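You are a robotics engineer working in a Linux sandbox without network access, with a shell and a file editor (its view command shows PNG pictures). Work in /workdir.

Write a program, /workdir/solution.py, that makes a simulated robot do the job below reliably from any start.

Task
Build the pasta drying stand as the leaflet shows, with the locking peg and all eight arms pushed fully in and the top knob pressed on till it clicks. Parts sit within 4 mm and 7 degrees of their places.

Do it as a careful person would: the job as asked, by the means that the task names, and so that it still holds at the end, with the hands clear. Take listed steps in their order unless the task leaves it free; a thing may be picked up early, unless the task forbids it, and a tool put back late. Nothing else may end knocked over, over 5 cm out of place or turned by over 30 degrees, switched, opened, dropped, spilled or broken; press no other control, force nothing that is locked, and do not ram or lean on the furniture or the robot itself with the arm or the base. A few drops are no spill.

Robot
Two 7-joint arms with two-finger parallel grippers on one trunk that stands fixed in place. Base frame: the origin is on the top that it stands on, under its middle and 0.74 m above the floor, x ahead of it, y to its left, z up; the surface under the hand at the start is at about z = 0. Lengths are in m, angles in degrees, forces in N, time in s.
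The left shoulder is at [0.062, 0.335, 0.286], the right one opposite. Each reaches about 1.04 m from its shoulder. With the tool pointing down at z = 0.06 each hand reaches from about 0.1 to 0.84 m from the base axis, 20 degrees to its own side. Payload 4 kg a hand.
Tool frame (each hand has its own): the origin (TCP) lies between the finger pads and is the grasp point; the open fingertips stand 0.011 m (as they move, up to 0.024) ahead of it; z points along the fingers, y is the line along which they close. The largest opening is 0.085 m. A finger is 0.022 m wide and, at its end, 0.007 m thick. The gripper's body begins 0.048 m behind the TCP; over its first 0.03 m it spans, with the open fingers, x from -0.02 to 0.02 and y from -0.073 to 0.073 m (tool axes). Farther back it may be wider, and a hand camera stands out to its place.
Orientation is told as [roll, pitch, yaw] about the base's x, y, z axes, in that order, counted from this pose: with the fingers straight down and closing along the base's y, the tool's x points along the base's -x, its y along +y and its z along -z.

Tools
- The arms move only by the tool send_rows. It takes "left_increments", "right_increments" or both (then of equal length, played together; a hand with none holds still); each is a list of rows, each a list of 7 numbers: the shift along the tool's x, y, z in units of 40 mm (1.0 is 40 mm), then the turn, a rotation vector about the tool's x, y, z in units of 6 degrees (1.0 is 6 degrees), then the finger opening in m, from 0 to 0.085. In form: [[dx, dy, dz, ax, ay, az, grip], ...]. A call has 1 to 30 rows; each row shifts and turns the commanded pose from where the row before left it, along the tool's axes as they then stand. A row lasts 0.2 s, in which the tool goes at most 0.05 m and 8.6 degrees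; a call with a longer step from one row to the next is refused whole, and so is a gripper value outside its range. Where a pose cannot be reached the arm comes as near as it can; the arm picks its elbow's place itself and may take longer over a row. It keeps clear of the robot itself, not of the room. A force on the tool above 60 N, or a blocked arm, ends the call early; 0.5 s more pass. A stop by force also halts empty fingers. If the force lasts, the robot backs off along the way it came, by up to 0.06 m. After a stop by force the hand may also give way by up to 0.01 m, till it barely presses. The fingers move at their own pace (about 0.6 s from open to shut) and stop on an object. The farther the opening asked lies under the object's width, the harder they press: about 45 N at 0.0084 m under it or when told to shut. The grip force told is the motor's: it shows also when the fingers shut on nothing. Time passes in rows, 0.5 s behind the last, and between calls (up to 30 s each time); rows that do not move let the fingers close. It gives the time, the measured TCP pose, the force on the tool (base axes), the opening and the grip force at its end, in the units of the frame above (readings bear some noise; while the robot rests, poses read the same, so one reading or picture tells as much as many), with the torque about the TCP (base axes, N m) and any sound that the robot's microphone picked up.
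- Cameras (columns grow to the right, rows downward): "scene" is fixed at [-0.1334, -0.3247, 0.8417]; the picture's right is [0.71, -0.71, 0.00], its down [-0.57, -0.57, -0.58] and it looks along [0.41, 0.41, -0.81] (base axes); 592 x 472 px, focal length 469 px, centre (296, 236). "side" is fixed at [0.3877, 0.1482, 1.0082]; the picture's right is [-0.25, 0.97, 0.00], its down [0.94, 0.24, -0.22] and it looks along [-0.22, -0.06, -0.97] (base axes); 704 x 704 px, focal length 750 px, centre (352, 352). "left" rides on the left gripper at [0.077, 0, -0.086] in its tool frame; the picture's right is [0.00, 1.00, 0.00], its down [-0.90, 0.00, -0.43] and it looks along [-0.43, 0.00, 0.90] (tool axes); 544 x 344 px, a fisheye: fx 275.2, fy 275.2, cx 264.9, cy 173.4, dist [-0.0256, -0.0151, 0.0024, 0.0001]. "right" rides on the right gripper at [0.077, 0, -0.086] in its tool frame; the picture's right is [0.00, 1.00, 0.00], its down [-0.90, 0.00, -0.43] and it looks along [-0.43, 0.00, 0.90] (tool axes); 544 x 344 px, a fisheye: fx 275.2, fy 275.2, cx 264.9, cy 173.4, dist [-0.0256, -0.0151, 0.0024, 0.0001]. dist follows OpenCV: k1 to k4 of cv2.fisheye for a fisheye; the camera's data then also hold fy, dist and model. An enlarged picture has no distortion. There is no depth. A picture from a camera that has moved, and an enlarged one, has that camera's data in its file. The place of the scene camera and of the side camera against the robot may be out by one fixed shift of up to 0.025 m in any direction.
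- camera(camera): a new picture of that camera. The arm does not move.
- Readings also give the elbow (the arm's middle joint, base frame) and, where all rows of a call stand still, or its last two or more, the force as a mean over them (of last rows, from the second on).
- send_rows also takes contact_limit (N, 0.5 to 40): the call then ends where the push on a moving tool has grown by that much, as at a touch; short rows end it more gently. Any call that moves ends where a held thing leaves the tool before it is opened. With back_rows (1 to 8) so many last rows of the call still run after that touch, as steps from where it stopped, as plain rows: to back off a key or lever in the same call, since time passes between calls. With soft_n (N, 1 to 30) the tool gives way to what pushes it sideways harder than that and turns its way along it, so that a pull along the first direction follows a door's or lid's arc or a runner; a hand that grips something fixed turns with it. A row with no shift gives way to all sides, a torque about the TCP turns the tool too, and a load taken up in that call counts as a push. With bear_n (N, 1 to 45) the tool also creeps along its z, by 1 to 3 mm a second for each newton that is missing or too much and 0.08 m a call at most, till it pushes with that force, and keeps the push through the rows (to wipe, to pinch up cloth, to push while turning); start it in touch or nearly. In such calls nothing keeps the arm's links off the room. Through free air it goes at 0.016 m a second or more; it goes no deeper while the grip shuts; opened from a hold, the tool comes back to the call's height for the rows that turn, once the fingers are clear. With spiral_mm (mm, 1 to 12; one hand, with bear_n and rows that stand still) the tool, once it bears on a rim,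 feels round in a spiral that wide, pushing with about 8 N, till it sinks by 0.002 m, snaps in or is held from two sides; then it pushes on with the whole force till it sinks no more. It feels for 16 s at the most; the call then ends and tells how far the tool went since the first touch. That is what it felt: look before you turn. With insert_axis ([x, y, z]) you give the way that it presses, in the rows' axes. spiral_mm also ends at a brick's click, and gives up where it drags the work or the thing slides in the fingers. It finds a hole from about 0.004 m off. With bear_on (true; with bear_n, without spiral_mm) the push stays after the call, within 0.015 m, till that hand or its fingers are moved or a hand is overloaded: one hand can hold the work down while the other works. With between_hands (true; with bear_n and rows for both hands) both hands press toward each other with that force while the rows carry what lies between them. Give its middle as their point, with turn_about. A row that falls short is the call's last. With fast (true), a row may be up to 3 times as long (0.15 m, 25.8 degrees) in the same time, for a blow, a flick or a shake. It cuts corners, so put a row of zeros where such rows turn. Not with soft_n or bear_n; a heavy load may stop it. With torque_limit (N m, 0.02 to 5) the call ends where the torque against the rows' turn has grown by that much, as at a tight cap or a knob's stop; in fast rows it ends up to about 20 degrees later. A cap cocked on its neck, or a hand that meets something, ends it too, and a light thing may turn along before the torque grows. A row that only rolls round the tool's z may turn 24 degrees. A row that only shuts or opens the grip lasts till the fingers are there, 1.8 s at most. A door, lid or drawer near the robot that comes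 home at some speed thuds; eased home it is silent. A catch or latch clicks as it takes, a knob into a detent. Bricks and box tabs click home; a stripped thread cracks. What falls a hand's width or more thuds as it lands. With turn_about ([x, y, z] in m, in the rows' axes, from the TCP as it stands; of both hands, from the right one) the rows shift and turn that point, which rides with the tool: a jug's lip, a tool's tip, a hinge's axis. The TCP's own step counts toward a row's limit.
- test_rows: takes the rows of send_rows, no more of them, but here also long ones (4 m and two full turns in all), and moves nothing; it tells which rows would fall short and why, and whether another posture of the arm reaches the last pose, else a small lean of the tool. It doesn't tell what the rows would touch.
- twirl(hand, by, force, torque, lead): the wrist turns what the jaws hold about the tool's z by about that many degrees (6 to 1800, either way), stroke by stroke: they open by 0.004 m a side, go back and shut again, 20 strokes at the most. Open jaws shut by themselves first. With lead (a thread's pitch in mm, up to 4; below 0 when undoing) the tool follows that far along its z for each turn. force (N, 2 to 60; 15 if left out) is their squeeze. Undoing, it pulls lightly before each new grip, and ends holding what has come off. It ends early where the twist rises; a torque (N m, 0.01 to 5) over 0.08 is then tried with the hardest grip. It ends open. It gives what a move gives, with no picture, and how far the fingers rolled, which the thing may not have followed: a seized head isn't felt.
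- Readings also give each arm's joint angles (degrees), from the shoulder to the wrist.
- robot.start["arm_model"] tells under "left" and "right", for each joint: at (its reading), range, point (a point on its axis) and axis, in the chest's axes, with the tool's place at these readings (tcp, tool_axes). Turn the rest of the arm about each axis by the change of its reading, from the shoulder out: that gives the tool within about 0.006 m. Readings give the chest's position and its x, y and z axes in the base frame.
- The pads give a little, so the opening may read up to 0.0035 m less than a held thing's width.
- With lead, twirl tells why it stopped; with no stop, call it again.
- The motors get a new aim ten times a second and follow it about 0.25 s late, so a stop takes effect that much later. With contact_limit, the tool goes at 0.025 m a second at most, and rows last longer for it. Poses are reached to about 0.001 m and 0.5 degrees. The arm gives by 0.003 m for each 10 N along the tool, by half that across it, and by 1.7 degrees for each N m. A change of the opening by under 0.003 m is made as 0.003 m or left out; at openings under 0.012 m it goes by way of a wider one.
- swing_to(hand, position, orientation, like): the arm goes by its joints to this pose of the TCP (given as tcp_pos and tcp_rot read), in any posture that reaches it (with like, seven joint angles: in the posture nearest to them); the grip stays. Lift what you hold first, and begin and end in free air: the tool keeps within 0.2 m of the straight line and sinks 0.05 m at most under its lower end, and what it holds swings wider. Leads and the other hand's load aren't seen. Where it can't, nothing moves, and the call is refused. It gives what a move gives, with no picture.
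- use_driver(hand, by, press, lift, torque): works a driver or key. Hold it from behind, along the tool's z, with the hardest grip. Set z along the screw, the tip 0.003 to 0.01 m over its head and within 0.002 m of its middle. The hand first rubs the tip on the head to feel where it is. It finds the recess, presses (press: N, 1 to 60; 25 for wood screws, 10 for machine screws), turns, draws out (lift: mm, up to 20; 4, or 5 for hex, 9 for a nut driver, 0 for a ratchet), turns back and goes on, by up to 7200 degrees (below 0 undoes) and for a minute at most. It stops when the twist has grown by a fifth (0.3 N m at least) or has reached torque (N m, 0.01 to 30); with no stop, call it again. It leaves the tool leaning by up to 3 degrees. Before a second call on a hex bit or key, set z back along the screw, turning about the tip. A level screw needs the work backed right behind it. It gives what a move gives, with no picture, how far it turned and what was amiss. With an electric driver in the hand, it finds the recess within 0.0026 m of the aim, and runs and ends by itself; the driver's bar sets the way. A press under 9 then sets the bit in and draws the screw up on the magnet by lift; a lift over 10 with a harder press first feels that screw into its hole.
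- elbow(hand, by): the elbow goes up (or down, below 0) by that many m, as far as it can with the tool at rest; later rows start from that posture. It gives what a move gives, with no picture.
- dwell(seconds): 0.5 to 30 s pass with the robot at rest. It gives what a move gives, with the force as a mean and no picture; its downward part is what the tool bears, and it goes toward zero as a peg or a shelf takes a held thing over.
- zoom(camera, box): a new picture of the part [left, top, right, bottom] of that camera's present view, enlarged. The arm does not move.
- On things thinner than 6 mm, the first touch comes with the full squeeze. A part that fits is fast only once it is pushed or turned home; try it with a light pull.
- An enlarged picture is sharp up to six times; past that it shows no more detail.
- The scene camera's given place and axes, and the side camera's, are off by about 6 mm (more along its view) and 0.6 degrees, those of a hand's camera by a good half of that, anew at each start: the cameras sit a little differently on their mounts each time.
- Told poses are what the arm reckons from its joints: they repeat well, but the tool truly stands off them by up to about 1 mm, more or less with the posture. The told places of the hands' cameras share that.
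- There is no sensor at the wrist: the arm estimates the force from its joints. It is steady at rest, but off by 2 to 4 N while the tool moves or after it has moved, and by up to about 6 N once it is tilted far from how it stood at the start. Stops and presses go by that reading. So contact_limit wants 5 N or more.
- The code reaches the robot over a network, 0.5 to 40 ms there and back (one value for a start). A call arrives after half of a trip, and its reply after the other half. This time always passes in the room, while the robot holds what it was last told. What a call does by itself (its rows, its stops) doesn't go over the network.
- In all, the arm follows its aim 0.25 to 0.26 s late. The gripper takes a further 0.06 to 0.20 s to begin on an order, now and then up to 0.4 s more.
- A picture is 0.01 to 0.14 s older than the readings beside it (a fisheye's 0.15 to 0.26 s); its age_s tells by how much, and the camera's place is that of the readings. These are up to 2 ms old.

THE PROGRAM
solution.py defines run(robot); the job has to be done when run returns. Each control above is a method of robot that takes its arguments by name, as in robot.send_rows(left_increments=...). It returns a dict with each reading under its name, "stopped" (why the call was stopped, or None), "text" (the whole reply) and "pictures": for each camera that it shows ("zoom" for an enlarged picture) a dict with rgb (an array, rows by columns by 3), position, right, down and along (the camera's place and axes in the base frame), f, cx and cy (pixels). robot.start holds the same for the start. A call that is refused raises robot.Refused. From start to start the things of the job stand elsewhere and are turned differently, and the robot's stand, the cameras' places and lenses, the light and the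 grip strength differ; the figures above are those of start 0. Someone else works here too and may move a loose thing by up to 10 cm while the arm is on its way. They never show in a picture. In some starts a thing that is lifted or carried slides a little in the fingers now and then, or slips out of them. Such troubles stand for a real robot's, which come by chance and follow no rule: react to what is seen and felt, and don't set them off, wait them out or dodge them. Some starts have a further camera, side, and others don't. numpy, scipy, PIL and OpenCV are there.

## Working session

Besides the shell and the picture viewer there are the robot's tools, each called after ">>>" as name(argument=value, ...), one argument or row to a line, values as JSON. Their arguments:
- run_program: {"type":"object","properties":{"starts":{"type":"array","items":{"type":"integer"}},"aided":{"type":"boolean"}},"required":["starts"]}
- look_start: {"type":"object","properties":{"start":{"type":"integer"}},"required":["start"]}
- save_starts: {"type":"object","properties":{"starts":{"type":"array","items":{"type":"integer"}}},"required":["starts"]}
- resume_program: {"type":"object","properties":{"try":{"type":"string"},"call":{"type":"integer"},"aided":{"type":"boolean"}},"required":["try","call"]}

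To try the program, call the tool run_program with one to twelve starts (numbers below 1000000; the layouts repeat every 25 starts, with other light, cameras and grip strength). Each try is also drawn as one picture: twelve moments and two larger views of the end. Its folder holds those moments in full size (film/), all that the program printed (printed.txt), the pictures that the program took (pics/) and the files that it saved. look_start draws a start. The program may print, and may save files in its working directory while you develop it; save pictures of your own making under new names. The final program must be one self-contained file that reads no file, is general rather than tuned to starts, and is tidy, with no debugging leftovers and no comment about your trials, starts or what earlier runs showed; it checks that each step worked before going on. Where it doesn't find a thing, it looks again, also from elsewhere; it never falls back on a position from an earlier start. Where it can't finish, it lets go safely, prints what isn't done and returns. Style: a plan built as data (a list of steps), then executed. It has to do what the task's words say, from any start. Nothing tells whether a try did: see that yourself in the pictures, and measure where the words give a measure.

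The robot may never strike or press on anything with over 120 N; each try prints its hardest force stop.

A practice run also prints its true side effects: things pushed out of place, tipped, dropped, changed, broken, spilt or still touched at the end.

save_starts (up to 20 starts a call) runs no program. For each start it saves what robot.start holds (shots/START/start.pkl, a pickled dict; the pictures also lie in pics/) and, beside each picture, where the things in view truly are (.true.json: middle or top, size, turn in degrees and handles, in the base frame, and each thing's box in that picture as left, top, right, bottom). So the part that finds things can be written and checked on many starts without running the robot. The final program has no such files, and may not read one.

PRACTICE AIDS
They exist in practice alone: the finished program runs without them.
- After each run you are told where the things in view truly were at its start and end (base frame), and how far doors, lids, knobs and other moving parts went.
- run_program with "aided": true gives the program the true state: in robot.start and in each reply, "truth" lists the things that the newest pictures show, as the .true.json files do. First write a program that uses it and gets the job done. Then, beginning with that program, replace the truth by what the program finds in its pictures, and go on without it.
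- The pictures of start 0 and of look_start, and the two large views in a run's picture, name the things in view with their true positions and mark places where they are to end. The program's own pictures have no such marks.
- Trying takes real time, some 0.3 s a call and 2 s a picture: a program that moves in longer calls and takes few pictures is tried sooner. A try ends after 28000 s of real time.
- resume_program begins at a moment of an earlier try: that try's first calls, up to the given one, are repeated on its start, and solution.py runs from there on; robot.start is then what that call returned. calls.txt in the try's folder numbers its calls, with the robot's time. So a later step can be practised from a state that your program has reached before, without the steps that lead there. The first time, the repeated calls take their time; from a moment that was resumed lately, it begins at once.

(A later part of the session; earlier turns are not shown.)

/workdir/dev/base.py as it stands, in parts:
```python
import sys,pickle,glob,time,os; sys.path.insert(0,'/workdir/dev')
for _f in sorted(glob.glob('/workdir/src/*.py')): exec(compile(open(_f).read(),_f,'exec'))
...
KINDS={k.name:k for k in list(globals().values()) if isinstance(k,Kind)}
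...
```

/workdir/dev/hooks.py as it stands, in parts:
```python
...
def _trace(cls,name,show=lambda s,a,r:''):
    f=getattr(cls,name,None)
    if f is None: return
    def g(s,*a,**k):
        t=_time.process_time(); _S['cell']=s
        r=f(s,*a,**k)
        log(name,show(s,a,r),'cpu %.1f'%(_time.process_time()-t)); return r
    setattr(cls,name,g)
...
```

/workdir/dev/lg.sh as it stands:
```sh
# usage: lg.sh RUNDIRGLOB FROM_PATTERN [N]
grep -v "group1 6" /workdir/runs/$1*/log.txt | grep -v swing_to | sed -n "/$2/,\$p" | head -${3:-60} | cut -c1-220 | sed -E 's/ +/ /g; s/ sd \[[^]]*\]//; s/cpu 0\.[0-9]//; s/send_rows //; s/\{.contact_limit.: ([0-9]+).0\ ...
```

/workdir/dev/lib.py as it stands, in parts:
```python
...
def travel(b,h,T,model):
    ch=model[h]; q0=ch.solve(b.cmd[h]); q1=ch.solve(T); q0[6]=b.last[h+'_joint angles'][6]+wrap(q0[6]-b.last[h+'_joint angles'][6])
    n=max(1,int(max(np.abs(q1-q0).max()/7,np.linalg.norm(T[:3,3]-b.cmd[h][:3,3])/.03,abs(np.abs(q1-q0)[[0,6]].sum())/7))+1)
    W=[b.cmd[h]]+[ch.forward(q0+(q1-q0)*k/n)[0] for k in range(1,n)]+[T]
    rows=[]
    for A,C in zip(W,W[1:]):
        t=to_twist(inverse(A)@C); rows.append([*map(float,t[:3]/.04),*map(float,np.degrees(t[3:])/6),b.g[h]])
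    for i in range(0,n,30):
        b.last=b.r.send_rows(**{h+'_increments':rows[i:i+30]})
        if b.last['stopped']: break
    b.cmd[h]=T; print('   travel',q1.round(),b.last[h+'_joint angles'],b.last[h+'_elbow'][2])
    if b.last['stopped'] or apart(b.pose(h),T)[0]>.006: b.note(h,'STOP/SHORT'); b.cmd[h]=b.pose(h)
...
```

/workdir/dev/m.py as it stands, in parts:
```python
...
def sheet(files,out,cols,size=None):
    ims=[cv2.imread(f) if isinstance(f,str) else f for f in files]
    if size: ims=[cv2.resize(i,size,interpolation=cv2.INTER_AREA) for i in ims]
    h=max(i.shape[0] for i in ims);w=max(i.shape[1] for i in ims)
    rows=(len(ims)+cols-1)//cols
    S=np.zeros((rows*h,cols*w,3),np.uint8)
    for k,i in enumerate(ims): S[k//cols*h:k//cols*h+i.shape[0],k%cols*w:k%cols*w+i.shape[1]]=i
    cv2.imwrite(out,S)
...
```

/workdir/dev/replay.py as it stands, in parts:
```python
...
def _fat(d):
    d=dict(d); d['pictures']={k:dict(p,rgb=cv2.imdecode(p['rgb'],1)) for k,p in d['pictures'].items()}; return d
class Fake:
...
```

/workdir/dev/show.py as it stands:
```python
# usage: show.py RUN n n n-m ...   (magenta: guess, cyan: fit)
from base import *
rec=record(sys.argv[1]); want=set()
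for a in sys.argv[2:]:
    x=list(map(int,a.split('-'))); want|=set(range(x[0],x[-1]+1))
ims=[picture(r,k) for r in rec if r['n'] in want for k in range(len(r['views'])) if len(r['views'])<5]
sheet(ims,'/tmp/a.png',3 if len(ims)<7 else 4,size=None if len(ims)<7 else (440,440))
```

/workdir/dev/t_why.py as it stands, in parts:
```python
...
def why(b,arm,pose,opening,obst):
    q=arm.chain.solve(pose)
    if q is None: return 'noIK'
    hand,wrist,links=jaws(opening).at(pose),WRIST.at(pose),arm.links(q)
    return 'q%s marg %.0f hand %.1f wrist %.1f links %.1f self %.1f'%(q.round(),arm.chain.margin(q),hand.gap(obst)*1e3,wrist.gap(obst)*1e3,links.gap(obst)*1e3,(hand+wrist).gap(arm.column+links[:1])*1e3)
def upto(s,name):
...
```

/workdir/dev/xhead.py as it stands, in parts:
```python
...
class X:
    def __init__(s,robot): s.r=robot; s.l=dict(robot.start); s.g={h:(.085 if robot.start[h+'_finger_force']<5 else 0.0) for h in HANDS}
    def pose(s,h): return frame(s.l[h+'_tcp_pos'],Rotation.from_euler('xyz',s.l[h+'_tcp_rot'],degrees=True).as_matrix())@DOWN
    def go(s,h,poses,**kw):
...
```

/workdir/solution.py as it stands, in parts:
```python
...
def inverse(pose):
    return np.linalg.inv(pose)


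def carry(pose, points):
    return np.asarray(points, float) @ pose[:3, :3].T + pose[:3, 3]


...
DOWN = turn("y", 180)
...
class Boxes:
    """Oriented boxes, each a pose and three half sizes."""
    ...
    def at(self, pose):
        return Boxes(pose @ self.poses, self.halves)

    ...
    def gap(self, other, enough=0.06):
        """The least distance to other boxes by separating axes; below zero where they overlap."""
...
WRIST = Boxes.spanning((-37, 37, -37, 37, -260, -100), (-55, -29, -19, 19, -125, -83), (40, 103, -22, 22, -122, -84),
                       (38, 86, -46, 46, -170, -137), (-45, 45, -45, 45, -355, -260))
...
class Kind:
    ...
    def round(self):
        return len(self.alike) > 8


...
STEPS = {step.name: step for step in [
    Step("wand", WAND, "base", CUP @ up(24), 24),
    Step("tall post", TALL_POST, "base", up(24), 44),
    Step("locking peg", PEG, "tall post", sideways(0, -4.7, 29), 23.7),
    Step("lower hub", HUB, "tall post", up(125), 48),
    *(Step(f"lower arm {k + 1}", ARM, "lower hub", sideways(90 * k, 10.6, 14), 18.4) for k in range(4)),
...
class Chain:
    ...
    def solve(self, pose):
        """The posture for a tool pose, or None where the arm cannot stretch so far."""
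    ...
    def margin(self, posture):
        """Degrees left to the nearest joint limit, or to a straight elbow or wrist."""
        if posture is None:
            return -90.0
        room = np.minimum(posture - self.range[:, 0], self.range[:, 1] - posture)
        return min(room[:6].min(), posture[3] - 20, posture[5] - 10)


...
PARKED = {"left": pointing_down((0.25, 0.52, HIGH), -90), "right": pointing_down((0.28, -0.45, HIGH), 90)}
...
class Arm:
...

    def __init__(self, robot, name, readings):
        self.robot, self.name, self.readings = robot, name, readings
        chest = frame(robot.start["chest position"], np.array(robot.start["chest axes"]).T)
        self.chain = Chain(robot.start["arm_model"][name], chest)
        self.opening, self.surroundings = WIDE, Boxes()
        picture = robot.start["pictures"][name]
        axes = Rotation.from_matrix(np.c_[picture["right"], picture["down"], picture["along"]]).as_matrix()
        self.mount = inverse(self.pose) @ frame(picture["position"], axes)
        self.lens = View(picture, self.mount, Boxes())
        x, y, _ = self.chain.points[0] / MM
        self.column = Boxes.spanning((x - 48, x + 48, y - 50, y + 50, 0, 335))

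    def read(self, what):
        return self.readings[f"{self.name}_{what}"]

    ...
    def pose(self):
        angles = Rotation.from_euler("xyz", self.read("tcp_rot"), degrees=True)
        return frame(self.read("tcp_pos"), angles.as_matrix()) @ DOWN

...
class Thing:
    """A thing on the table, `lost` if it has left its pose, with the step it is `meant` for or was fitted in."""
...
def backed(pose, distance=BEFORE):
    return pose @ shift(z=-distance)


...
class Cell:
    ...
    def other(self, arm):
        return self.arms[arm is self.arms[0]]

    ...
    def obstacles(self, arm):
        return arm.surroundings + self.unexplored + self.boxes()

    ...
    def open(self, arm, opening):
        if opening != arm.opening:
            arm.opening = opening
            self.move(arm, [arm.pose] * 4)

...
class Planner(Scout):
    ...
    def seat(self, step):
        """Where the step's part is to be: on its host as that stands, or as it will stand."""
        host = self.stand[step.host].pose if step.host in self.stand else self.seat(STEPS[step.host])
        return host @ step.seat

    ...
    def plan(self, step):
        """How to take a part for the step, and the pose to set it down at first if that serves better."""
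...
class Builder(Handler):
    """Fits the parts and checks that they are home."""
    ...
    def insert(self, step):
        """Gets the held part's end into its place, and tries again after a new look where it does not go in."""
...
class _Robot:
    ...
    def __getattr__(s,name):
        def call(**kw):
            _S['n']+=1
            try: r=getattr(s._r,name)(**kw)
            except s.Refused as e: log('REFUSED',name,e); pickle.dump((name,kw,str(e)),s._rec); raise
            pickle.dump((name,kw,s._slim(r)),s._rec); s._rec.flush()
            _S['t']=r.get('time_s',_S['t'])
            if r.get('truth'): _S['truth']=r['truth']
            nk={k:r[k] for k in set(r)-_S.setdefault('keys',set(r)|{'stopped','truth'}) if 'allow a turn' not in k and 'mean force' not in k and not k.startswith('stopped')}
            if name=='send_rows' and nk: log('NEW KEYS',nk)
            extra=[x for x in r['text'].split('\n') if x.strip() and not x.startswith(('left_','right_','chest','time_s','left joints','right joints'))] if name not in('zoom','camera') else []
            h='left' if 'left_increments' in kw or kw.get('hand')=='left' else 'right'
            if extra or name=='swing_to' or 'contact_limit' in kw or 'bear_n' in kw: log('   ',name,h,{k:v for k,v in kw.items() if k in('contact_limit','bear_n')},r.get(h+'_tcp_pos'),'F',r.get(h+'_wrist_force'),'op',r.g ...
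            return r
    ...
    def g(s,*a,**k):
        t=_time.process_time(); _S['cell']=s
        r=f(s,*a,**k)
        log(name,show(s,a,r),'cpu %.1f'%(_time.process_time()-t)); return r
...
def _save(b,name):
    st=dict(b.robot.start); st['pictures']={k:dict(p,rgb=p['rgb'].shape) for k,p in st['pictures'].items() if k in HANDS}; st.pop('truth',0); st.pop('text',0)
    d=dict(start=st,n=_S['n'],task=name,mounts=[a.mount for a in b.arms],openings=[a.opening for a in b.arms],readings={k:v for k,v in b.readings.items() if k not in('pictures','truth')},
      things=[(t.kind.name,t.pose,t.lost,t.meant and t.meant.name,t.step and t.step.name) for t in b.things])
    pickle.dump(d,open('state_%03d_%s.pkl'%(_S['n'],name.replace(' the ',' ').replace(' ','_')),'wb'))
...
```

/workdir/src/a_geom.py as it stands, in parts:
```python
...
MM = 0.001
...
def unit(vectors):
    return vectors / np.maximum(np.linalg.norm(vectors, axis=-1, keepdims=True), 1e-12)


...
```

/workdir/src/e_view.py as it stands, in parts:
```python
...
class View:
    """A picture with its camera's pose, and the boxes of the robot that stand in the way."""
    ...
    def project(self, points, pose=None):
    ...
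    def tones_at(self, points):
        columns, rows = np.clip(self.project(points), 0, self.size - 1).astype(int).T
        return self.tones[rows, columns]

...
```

```bash
cd /workdir && sh dev/lg.sh 021_start7 "fit the upper hub" 32; sh dev/lg.sh 021_start7 "fit the top knob" 22; python3 dev/show.py 021_start8 534 538 544 566 569 590 555 593 >/dev/null 2>&1; cp /tmp/a.png /tmp/b.png
```

```text
320 ===== fit the upper hub
320 plan ('upper hub', 'right', ([234., 329., 14.]), 'grip', 0, 'tilt 0', 'cost 0.5', None) cpu 1.4
326 hub 1 sup 0.74 d [0.1 -0.3 0.4] [-0.1 -0.1 0.1] err [0.3 0.3 0.4] tilt 0
328 right cl12 [0.2351, 0.3295, 0.0274] F [-1.1, -1.8, -2.2] op 0.0785 
330 right {} [0.2353, 0.3295, 0.0555] F [-1.4, -0.6, -2.8] op 0.0179 stopped in row 7 (right hand): the held thing left the tool; the commanded pose is now the measured one
330 TROUBLE the hub slipped out of the fingers
343 hub 1 sup 0.72 d [-1.9 0.5 0.7] [-0. 0.2 -0.7] err [-0.7 0.3 0.7] tilt 0
343 relocate ('', '') cpu 4.0
343 plan ('upper hub', 'right', ([234., 329., 15.]), 'grip', 1, 'tilt 0', 'cost 0.8', None) cpu 1.3
348 hub 1 sup 0.73 d [-0.6 -0. -0.9] [-0.1 -0.3 0.2] err [-0.1 0.2 -0.2] tilt 0
350 right cl12 [0.2352, 0.3295, 0.0258] F [-0.1, 0.6, -1.1] op 0.0681 
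354 group19 1 sup 0.60 d [0.6 -0.8 -0.1] [-0.4 0.3 -0. ] 
355 short post 1 sup 0.67 d [0.1 0.8 0.3] [0.4 -0.3 0. ] err [-0.4 -0.2 0.1] tilt 0
359 hub 3 sup 0.67 d [0.4 0.3 0.3] [0.2 -0.3 -0.3] err [-0.5 -0.6 -0.4] tilt 0
359 hub 3 sup 0.67 d [0.4 0.4 0.4] [0.2 -0.3 -0.3] err [-0.6 -0.6 -0.4] tilt 0
359 hub 3 sup 0.67 d [0.4 0.3 0.3] [0.3 -0.3 -0.3] err [-0.5 -0.6 -0.4] tilt 0
364 right cl8 [0.3341, 0.1258, 0.2683] F [-1.6, 0.7, -1.9] op 0.058 
364 sunk ('7.4 of 27.0', 'true out', '20.0') 
365 right cl8 [0.3337, 0.125, 0.2488] F [-2.8, 0.3, 3.4] op 0.058 
365 sunk ('26.9 of 27.0', 'true out', '-0.0') 
368 group26 1 sup 0.59 d [0.2 -0.1 0.3] [-0.4 0.2 0.2] 
369 hub 1 sup 0.72 d [0.5 -0.1 -0.4] [0.1 -0.6 0.2] err [-0.6 -0.2 -0.1] tilt 0
369 look_over ('upper hub', ([0.15, -0.16, -0.36]), 'true out', '-0.0', 'yaw 44.1') 
369 ===== fit the upper arm 1
369 plan ('upper arm 1', 'left', ([284., -264., 20.]), 'grip', 0, 'tilt 0', 'cost 1.0', None) cpu 1.7
374 drying arm 1 sup 0.74 d [-0.4 -0.1 0.5] [0.1 -0.2 -0. ] err [0. 0. 0.2] tilt 0
376 left cl12 [0.2863, -0.264, 0.0393] F [-1.7, 0.0, -0.1] op 0.0187 
380 group26 1 sup 0.63 d [-0.2 0.3 -0.2] [-0.3 0.1 -0.5] 
381 hub 1 sup 0.67 d [0. 0.2 0. ] [-0.1 -0.3 0. ] err [0. 0. -0.2] tilt 0
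385 drying arm 3 sup 0.70 d [0.5 -0.2 0.1] [-0.2 0.8 -0. ] err [-0.5 -0.8 1.2] tilt 0
385 drying arm 3 sup 0.71 d [0.6 -0.1 0.2] [-0.2 1. -0. ] err [-0.5 -0.8 1.4] tilt 0
385 drying arm 3 sup 0.71 d [0.6 -0.1 0.2] [-0.2 1. 0. ] err [-0.5 -0.9 1.5] tilt 0
484 ===== fit the top knob
484 plan ('top knob', 'right', ([303., 325., 14.]), 'grip', 1, 'tilt 0', 'cost 1.8', None) cpu 4.0
488 TROUBLE the right arm has no clear way
488 plan ('top knob', 'right', ([303., 325., 14.]), 'grip', 1, 'tilt 15', 'cost 1.8', None) cpu 3.9
488 TROUBLE the right arm has no clear way
488 plan ('top knob', 'right', ([303., 325., 14.]), 'grip', 0, 'tilt 0', 'cost 2.4', None) cpu 3.7
489 TROUBLE the right arm has no clear way
489 plan ('top knob', 'right', ([303., 325., 14.]), 'grip', 1, 'tilt 0', 'cost 2.5', None) cpu 3.7
490 TROUBLE the right arm has no clear way
490 plan ('top knob', 'left', ([303., 325., 14.]), 'grip', 1, 'tilt 15', 'cost 2.5', None) cpu 3.9
493 top knob 1 sup 0.65 d [0.4 -0.3 0.6] [0. -0. -0.] err [0.3 0.1 0.6] tilt 0
495 left cl12 [0.3079, 0.3251, 0.0312] F [-0.8, 0.6, 0.6] op 0.0403 
500 group26 1 sup 0.62 d [0.2 -1.3 -0.4] [-0.5 0. -0.3] 
501 short post 1 sup 0.67 d [0.2 -0.5 -0.5] [-0. -0.1 0. ] err [0.5 0.7 -0.8] tilt 0
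505 top knob 3 sup 0.69 d [-0.1 0. 0.3] [-0. -0.6 0. ] err [-0.5 -0.5 0.6] tilt 0
505 top knob 3 sup 0.69 d [-0.2 0. 0.4] [-0. -0.7 0. ] err [-0.5 -0.5 0.7] tilt 0
505 top knob 3 sup 0.69 d [-0.2 0. 0.4] [-0. -0.7 0. ] err [-0.6 -0.5 0.7] tilt 0
510 left cl8 [0.3292, 0.1248, 0.2855] F [-3.2, 0.8, -0.5] op 0.0289 
510 sunk ('7.0 of 12.0', 'true out', '3.0') 
511 left cl8 [0.3298, 0.1252, 0.2838] F [-3.6, 1.2, -0.1] op 0.0289 stopped in row 5 (left hand): the force on the tool changed by as much as was asked; the commanded pose now lies
511 sunk ('8.7 of 12.0', 'true out', '2.0') 
519 left cl8 [0.3349, 0.1257, 0.3043] F [-1.6, 0.4, 2.0] op 0.0 stopped in row 7 (left hand): the force on the tool changed by as much as was asked; the commanded pose now lies on 
```

View /tmp/b.png

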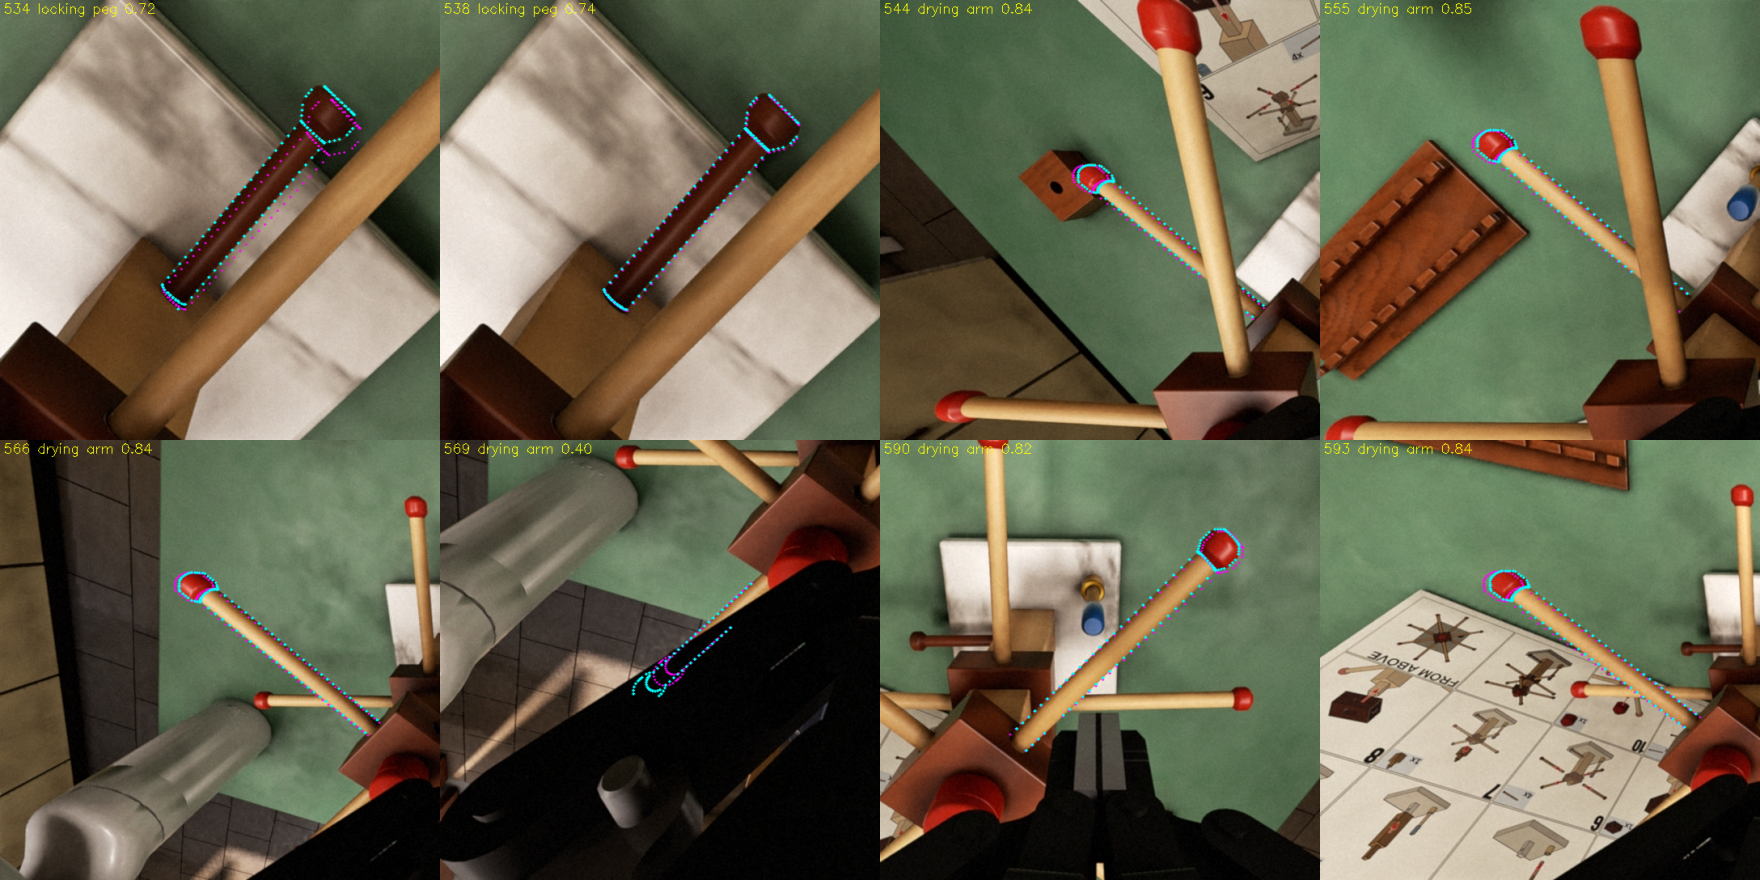

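```bash
cd /workdir && cat > dev/st.py <<'E'
from base import *
class _F:
    Refused=Exception
def load(run,suffix):
    d=pickle.load(open(sorted(glob.glob(f'/workdir/runs/{run}*/state_*_{suffix}.pkl'))[0],'rb'))
    st=d['start']; st['pictures']={k:dict(p,rgb=np.zeros(p['rgb'],np.uint8)) for k,p in st['pictures'].items()}; r=_F(); r.start=st
    b=Builder(r); b.readings.update(d['readings']); b.unexplored=Boxes()
    for a,m,o in zip(b.arms,d['mounts'],d['openings']): a.mount,a.opening=m,o
    b.things=[Thing(KINDS[n],p,l,STEPS.get(m),STEPS.get(s)) for n,p,l,m,s in d['things']]
    b.stand={'base':b.things[0],**{n:t for n in STEPS for t in b.things if t.step is STEPS[n]}}
    return b
def put(b,arm,pose,opening=None):
    q=arm.chain.solve(pose); n=arm.name
    b.readings[n+'_tcp_pos']=pose[:3,3]; b.readings[n+'_tcp_rot']=Rotation.from_matrix((pose@DOWN)[:3,:3]).as_euler('xyz',degrees=True); b.readings[n+'_joint angles']=q
    if opening is not None: arm.opening=opening; b.readings[n+'_opening']=opening
def why(arm,pose,hand,obst):
    q=arm.chain.solve(pose)
    if q is None: return 'noIK'
    hand,wrist,links=hand.at(pose),WRIST.at(pose),arm.links(q)
    return 'q%s marg %.0f hand %.1f wrist %.1f links %.1f self %.1f'%(q.round(),arm.chain.margin(q),hand.gap(obst)*1e3,wrist.gap(obst)*1e3,links.gap(obst)*1e3,(hand+wrist).gap(arm.column+links[:1])*1e3)
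E
cat > /tmp/w.py <<'E'
import sys; sys.path.insert(0,'/workdir/dev')
from st import *
b=load('021_start7','fit_top_knob'); c,_=b.plan(STEPS['top knob']); arm=c.grasp.arm; put(b,b.other(arm),PARKED[b.other(arm).name]); put(b,arm,arm.pose,c.grasp.grip.opening)
for d in (0,.06,.1,.14,.2,.26,.3,.34,.38): print(d,why(arm,backed(c.tool,d),b.hand(arm),b.obstacles(arm)))
E
python3 /tmp/w.py
cat > /tmp/sk.py <<'E'
# re-run recorded programs and collect the tone profiles of sunk()
import sys; sys.path.insert(0,'/workdir/dev')
import types,glob,os,pickle,numpy as np
from replay import Fake
out=[]
for tag in sys.argv[1:]:
    run=glob.glob(f'/workdir/runs/{tag}*')[0]; os.makedirs('/tmp/rp',exist_ok=True); os.chdir('/tmp/rp')
    m=types.ModuleType('sol'); sys.modules['sol']=m; g=m.__dict__; exec(compile(open(run+'/solution.py').read(),'sol','exec'),g)
    B=g['Builder']; old=B.sunk; z=B.zoom; last=[None]
    def zoom(s,*a): last[0]=z(s,*a); return last[0]
    def sunk(s,step):
        r=old(s,step)
        if step.level and last[0]:
            v=last[0][0]; out.append(dict(tag=tag,n=g['_S']['n'],name=step.name,rgb=v.rgb,vpose=v.pose,f=v.focal,c=v.centre,pose=s.held.thing.pose,seat=s.seat(step),got=r,true=step.depth-float(g['_true_out'](s,step,s.held.thing)),depth=step.depth))
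        return r
    B.zoom,B.sunk=zoom,sunk; g['run'](Fake(run))
pickle.dump(out,open('/tmp/sunk_%s.pkl'%sys.argv[1],'wb'))
E
(python3 /tmp/sk.py 021_start7 >/dev/null & python3 /tmp/sk.py 021_start8 > /dev/null; wait); ls -la /tmp/sunk_*
```

```text
0 q[ 70.  70.   0.  36.  -0.  74. -70.] marg 16 hand 2.6 wrist 12.7 links 60.0 self 60.0
0.06 q[ 70.  67.   0.  32.  -0.  81. -70.] marg 12 hand 37.3 wrist 12.7 links 60.0 self 60.0
0.1 q[ 70.  66.   0.  27.  -0.  87. -70.] marg 7 hand -2.7 wrist 12.7 links 60.0 self 60.0
0.14 noIK
0.2 noIK
0.26 noIK
0.3 noIK
0.34 noIK
0.38 noIK
-rw-r--r-- 1 agent agent 15993350 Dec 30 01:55 /tmp/sunk_021_start7.pkl
-rw-r--r-- 1 agent agent 15993352 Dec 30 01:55 /tmp/sunk_021_start8.pkl
```

```bash
cd /workdir && cat > /tmp/sk2.py <<'E'
import sys; sys.path.insert(0,'/workdir/dev')
from base import *
R=sum((pickle.load(open(f,'rb')) for f in sorted(glob.glob('/tmp/sunk_*.pkl'))),[])
ims=[]
for r in R:
    if not ('peg' in r['name'] or abs(r['got']*1e3-r['true'])>2.6): continue
    v=View(dict(rgb=r['rgb'],f=r['f'][0],fy=r['f'][1],cx=r['c'][0],cy=r['c'][1]),r['vpose'],Boxes()); pose=r['pose']; depth=r['depth']*MM
    axis, lengths = pose[:3, 2], np.arange(depth + 0.008, -0.006, -0.00025)
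    ridge = pose[:3, 3] + 0.0045 * unit(np.cross(axis, np.cross(v.eye - pose[:3, 3], axis)))
    P=ridge+np.outer(lengths,axis); px=v.project(P); T=v.tones_at(P)
    im=np.ascontiguousarray((255*(v.rgb[:,:,::-1]/255.)**.7).astype(np.uint8))
    for c,col in enumerate([(0,0,255),(255,128,0),(255,255,255)]):
        cv2.polylines(im,[np.c_[90+(T[:,c]-T[0,c])*50,px[:,1]].astype(np.int32)],False,col,1)
    for L,col in((r['got'],(255,0,255)),(r['true']*MM,(0,255,0))): cv2.circle(im,tuple(v.project(ridge+L*axis).astype(int).tolist()),4,col,-1)
    cv2.putText(im,'%d %s %.1f/%.1f'%(r['n'],r['name'],r['got']*1e3,r['true']),(4,16),0,.55,(0,255,255),1); ims.append(im)
sheet(ims[:12],'/tmp/a.png',4,size=(440,440)); print(len(ims))
E
python3 /tmp/sk2.py
```

```text
11
```

View /tmp/a.png

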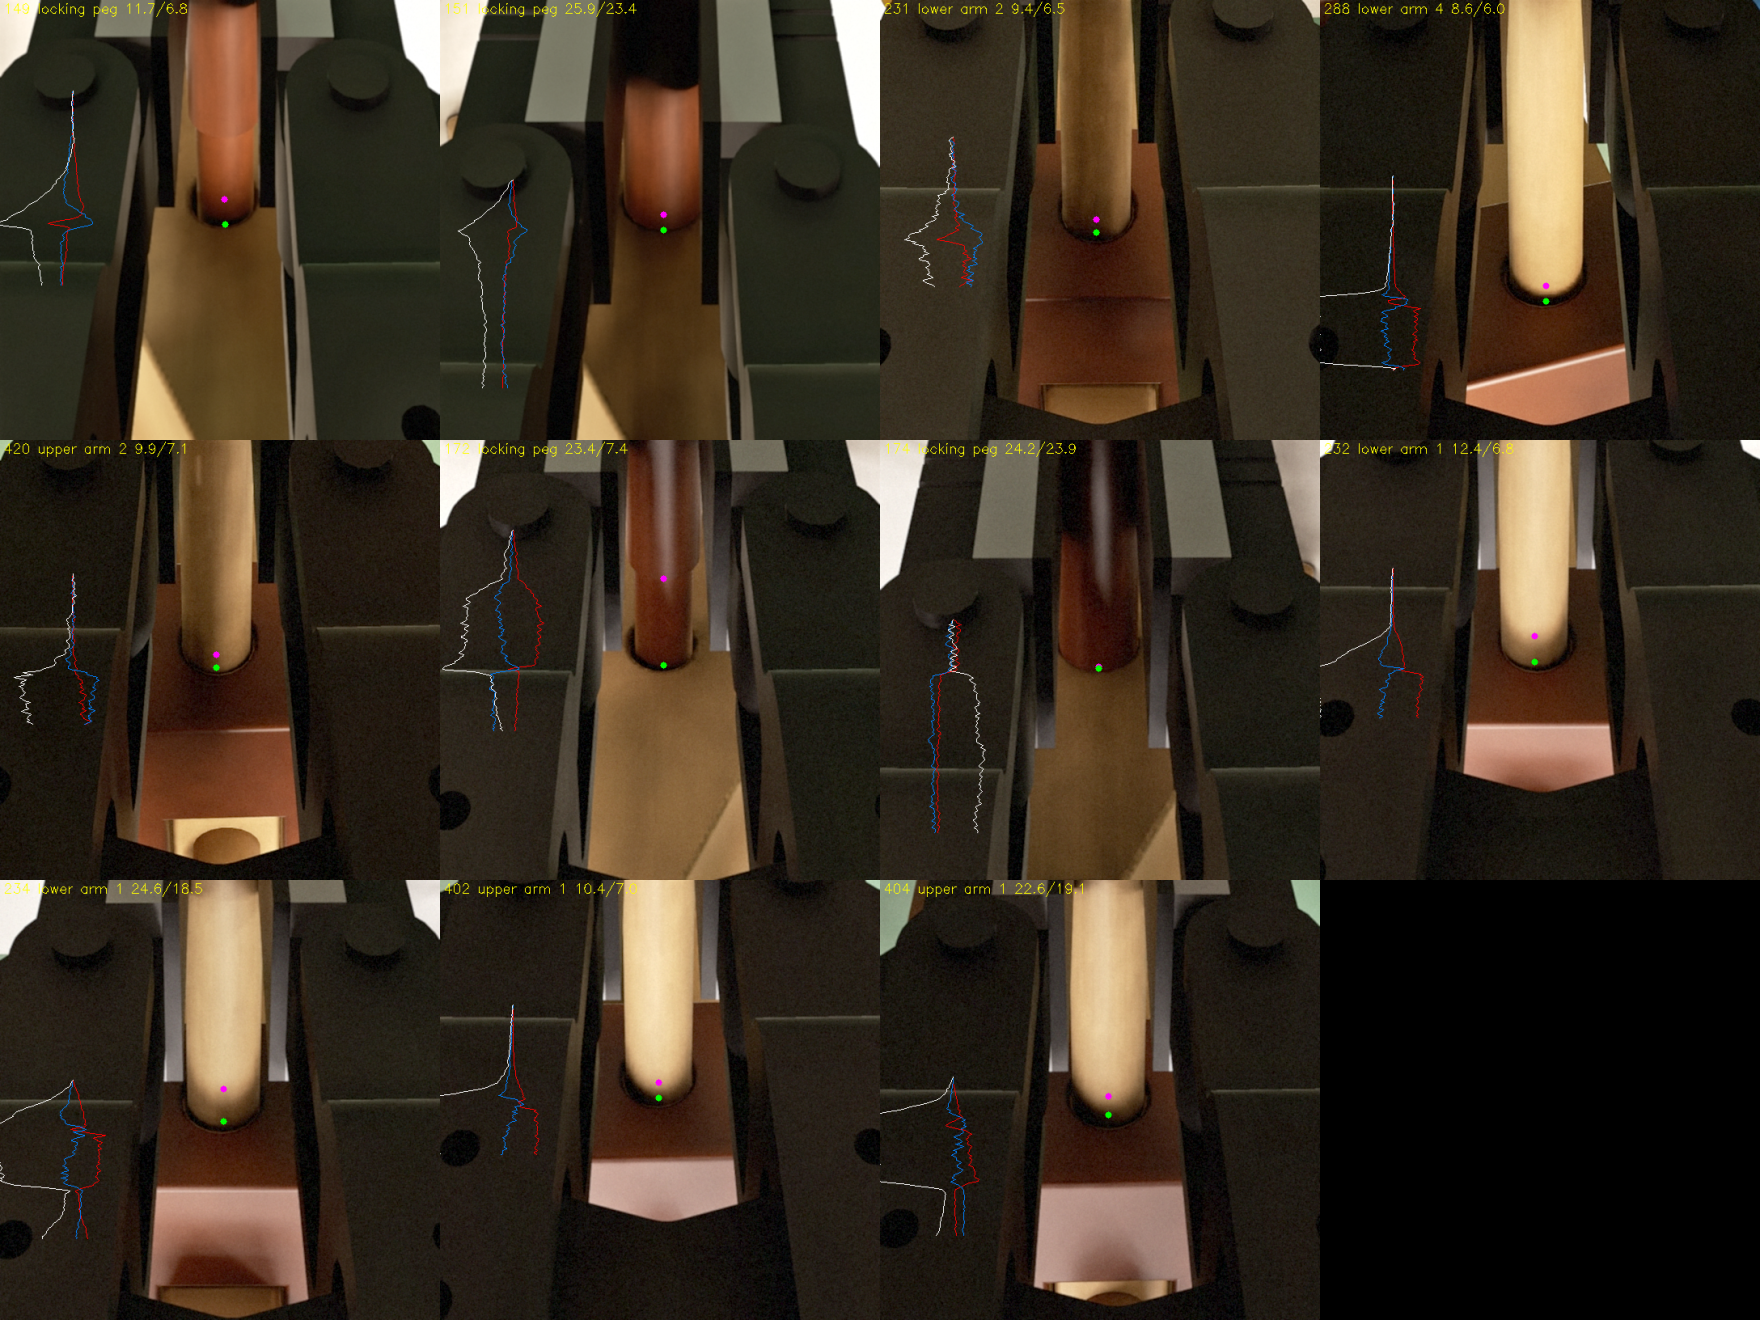

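```bash
cd /workdir && grep -n -A14 "def stand_motion\|def gave_way" runs/020_start8/solution.py | head -50; sh dev/lg.sh 020_start8 "fit the lower arm 1" 26
```

```text
1526:    def stand_motion(self, arm, tipping):
1527-        """How the stand as a whole has moved, as seen from where the arm is; None if it is not seen."""
1528-        parts = [thing for thing in self.stand.values() if not thing.kind.round]
1529-        whole = Thing(Kind("stand", together(parts)), parts[0].pose)
1530-        prior = loosely(whole, 3, 2) + spread(tipping, (tipping, tipping, 0))
1531-        pose, _, support = measure(self.close_up(arm, whole), whole.kind.shape, whole.pose, prior, self.cover(*parts))
1532-        return pose @ inverse(whole.pose) if support > AGREED else None
1533-
1534-    def mouth(self, step):
1535-        return carry(self.seat(step), (0, 0, step.depth * MM))
1536-
1537-    def sight(self, arm, step):
1538-        """Measures the stand, and then the step's host, from where the arm is; tells whether it saw the stand."""
1539-        self.settle()
1540-        motion = self.stand_motion(arm, 0)
--
1596:    def gave_way(self, step):
1597-        """Whether the stand is being pushed over by a rod that has missed its hole."""
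1598-        motion, mouth = self.stand_motion(self.held.arm, 2), self.mouth(step)
1599-        return motion is None or (mouth - carry(motion, mouth)) @ self.seat(step)[:3, 2] > ENTRY / 2
1600-
1601-    def push(self, arm, goal):
1602-        """Goes gently toward the goal, till it is reached or something stops the tool."""
1603-        self.move(arm, straight(arm.pose, goal, 0.002) + [goal], contact_limit=TOUCH)
1604-
1605-    def drive_home(self, step):
1606-        """Pushes the held part all the way in and lets go."""
1607-        self.push(self.held.arm, self.aim(step, -OVERSHOOT))
1608-        thing = self.stand[step.name] = self.held.thing
1609-        out = max(0, self.offset(step, thing)[2])
1610-        thing.step, thing.pose = step, self.seat(step) @ shift(z=out)
196 ===== fit the lower arm 1
196 plan ('lower arm 1', 'left', ([187., -139., 20.]), 'grip', 0, 'tilt 0', 'cost 0.8', None) cpu 1.8
197 NEW KEYS {'left_mean force': [-0.94, -1.34, 1.12], 'right_mean force': [-0.29, 0.77, -1.07]}
202 NEW KEYS {'left_mean force': [-1.27, -0.16, 0.71], 'right_mean force': [0.48, 0.3, -0.17]}
203 drying arm 1 sup 0.64 d [-0.4 -0.2 0.1] [-0.2 -0.1 0. ] err [0.8 0.4 0. ] tilt 0
205 left cl12 [0.1849, -0.1384, 0.0373] F [-0.7, -0.2, 1.0] op 0.0188 
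206 NEW KEYS {'left_mean force': [-0.68, -0.15, 1.28], 'right_mean force': [0.47, 0.32, -0.16]}
208 NEW KEYS {'left_mean force': [-0.27, 0.12, 0.65], 'right_mean force': [0.49, 0.33, -0.23]}
209 group16 1 sup 0.68 d [0.2 -0.9 -0.4] [-0.4 0. 0.1] 
210 hub 1 sup 0.74 d [-0. 0.1 -0.2] [0. -0.1 -0.1] err [-0.4 -0. -0.6] tilt 0
213 drying arm 2 sup 0.70 d [2. 0. 0.6] [-0. -0.9 -0. ] err [-0.1 0. 0.9] tilt 0
217 left cl8 [0.3521, -0.0013, 0.1794] F [-0.6, -1.8, 1.3] op 0.0096 stopped in row 6 (left hand): the force on the tool changed by as much as was asked; the commanded pose now lie
219 NEW KEYS {'left_mean force': [-0.99, 0.25, 0.62], 'right_mean force': [0.48, 0.34, -0.23]}
220 group16 1 sup 0.70 d [0.2 0.4 -0.4] [-0.4 0.2 0.1] 
221 hub 1 sup 0.76 d [0.2 0.3 -0.1] [-0. -0.3 -0.2] err [0.4 0.4 -0.5] tilt 0
224 drying arm 2 sup 0.69 d [0.2 -0. 0.1] [0. 0.1 -0. ] err [-0.2 0.1 1.4] tilt 1
228 left cl8 [0.3521, -0.0009, 0.1789] F [1.9, -4.9, 1.5] op 0.0096 
230 NEW KEYS {'left_mean force': [-1.1, 0.31, 0.81], 'right_mean force': [0.44, 0.32, -0.19]}
231 group16 1 sup 0.71 d [0.2 -0.1 -0.5] [-0.3 0.1 0.1] 
232 hub 1 sup 0.77 d [0.2 -0.2 0.3] [0.1 -0.1 0.1] err [-0.1 0.1 -0.3] tilt 0
235 drying arm 2 sup 0.68 d [0.1 0. -0. ] [0. -0.1 -0. ] err [-0. 0.6 1.1] tilt 1
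239 left cl8 [0.3518, -0.0011, 0.1779] F [0.2, -4.9, 0.4] op 0.0096 
241 NEW KEYS {'left_mean force': [-1.36, 0.12, 1.31], 'right_mean force': [0.45, 0.37, -0.18]}
242 group16 1 sup 0.65 d [-0.4 0.1 -0.5] [-0.3 0.2 0. ] 
243 hub 1 sup 0.75 d [0. 0.1 -0.1] [0. -0.2 -0.4] err [0.1 0.4 -0.6] tilt 0
246 drying arm 2 sup 0.69 d [0.1 0.1 -0. ] [0. -0.1 -0. ] err [-0.6 0.1 0.9] tilt 1
```

```bash
cd /workdir && sed -e 's/old=B.sunk/old=B.gave_way/; s/B.zoom,B.sunk=/B.zoom,B.gave_way=/' -e "s/if step.level and last\[0\]:/if step.level and last[0] and g['_true_out'](s,step,s.held.thing)!='?':/" /tmp/sk.py > /tmp/sk3.py && grep -c _true_out runs/020_start7/solution.py; python3 - <<'E'
s=open('/tmp/sk3.py').read()
s=s.replace("    B=g['Builder']","    exec(open('/workdir/dev/hooks.py').read().split('def _true_out')[1].split('_trace(')[0].join(['def _true_out','']),g)\n    B=g['Builder']")
open('/tmp/sk3.py','w').write(s)
E
(python3 /tmp/sk3.py 020_start7 >/dev/null & python3 /tmp/sk3.py 020_start8 > /dev/null; wait); cat > /tmp/sk4.py <<'E'
import sys; sys.path.insert(0,'/workdir/dev')
from base import *
R=sum((pickle.load(open(f,'rb')) for f in sorted(glob.glob('/tmp/sunk_*.pkl'))),[])
for r in R:
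    v=View(dict(rgb=r['rgb'],f=r['f'][0],fy=r['f'][1],cx=r['c'][0],cy=r['c'][1]),r['vpose'],Boxes()); pose=r['pose']; depth=r['depth']*MM
    kin=depth-carry(inverse(r['seat']),pose[:3,3])[2]
    axis, lengths = pose[:3, 2], np.arange(kin + 0.004, kin-0.011, -0.00025)
    ridge = pose[:3, 3] + 0.0045 * unit(np.cross(axis, np.cross(v.eye - pose[:3, 3], axis)))
    T=v.tones_at(ridge+np.outer(lengths,axis)); n=len(T); k=np.arange(1,n)
    split=((np.cumsum(T-T.mean(0),0)[:-1]**2).sum(1)/(k*(n-k))).argmax()
    dark=(T[:,2]<T[:,2].min()+0.2).argmax()
    print(r['tag'],r['n'],r['name'][:7],'true %.1f kin %.1f split %.1f dark %.1f'%(r['true'],kin*1e3,lengths[split]*1e3,lengths[dark]*1e3))
E
python3 /tmp/sk4.py
```

```text
0
020_start7 147 locking true 4.9 kin 6.7 split 4.4 dark 8.2
020_start7 197 lower a true 1.6 kin 3.8 split 1.1 dark 0.1
020_start7 220 lower a true 6.5 kin 6.5 split 2.0 dark 8.0
020_start7 288 lower a true 0.3 kin 3.7 split 5.9 dark 4.4
020_start7 328 lower a true 1.5 kin 4.3 split 1.3 dark -0.5
020_start7 353 lower a true 0.4 kin 4.3 split 4.0 dark 2.5
020_start7 394 lower a true 7.1 kin 7.4 split 8.1 dark 5.9
020_start7 470 upper a true 0.0 kin 5.8 split 0.6 dark -0.9
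020_start7 494 upper a true 5.9 kin 7.1 split 5.6 dark 4.6
020_start8 165 locking true 5.7 kin 7.4 split 6.4 dark 11.4
020_start8 251 lower a true 0.1 kin 3.7 split 4.9 dark 3.4
020_start8 292 lower a true 0.6 kin 4.0 split 4.2 dark 2.5
020_start8 351 lower a true -0.3 kin 3.9 split 3.6 dark 2.4
020_start8 432 lower a true 0.1 kin 3.6 split 3.8 dark 2.8
021_start7 149 locking true 6.8 kin 7.1 split 6.1 dark 7.3
021_start7 151 locking true 23.4 kin 23.4 split 18.6 dark 23.9
021_start7 204 lower a true 7.4 kin 6.8 split 6.8 dark 5.8
021_start7 206 lower a true 18.2 kin 20.0 split 18.0 dark 17.0
021_start7 231 lower a true 6.5 kin 6.4 split 3.9 dark 6.2
021_start7 233 lower a true 19.0 kin 20.0 split 16.0 dark 19.3
021_start7 259 lower a true 7.1 kin 7.2 split 6.0 dark 4.7
021_start7 261 lower a true 18.2 kin 20.0 split 18.0 dark 17.0
021_start7 288 lower a true 6.0 kin 7.2 split 7.5 dark 6.5
021_start7 290 lower a true 18.2 kin 20.8 split 19.3 dark 18.3
021_start7 392 upper a true 7.3 kin 6.8 split 6.0 dark 5.3
021_start7 394 upper a true 18.7 kin 20.6 split 17.8 dark 17.1
021_start7 420 upper a true 7.1 kin 7.7 split 6.2 dark 6.0
021_start7 422 upper a true 18.5 kin 19.3 split 18.3 dark 17.3
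021_start7 449 upper a true 8.5 kin 7.0 split 7.3 dark 6.5
021_start7 451 upper a true 18.7 kin 19.8 split 18.6 dark 17.8
021_start7 477 upper a true 8.3 kin 7.0 split 8.0 dark 7.0
021_start7 479 upper a true 18.5 kin 19.9 split 18.9 dark 17.4
021_start8 172 locking true 7.4 kin 7.0 split 6.2 dark 7.5
021_start8 174 locking true 23.9 kin 23.2 split 23.2 dark 26.9
021_start8 232 lower a true 6.8 kin 6.7 split 6.5 dark 5.5
021_start8 234 lower a true 18.5 kin 20.2 split 20.7 dark 17.2
021_start8 260 lower a true 7.2 kin 6.5 split 6.5 dark 5.5
021_start8 262 lower a true 18.5 kin 19.1 split 18.1 dark 17.3
021_start8 290 lower a true 8.6 kin 7.0 split 7.0 dark 6.3
021_start8 292 lower a true 18.5 kin 19.6 split 18.6 dark 17.3
021_start8 319 lower a true 7.2 kin 7.0 split 7.0 dark 5.7
021_start8 321 lower a true 18.0 kin 20.0 split 18.0 dark 17.2
021_start8 402 upper a true 7.0 kin 6.5 split 8.0 dark 6.7
021_start8 404 upper a true 19.1 kin 20.3 split 20.3 dark 18.5
021_start8 431 upper a true 7.0 kin 7.2 split 6.9 dark 5.7
021_start8 433 upper a true 18.2 kin 20.5 split 17.7 dark 17.0
021_start8 460 upper a true 6.8 kin 7.0 split 6.0 dark 5.2
021_start8 462 upper a true 18.1 kin 20.4 split 18.4 dark 16.9
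021_start8 487 upper a true 7.7 kin 7.4 split 6.9 dark 6.4
021_start8 489 upper a true 18.5 kin 20.3 split 17.8 dark 17.0
```

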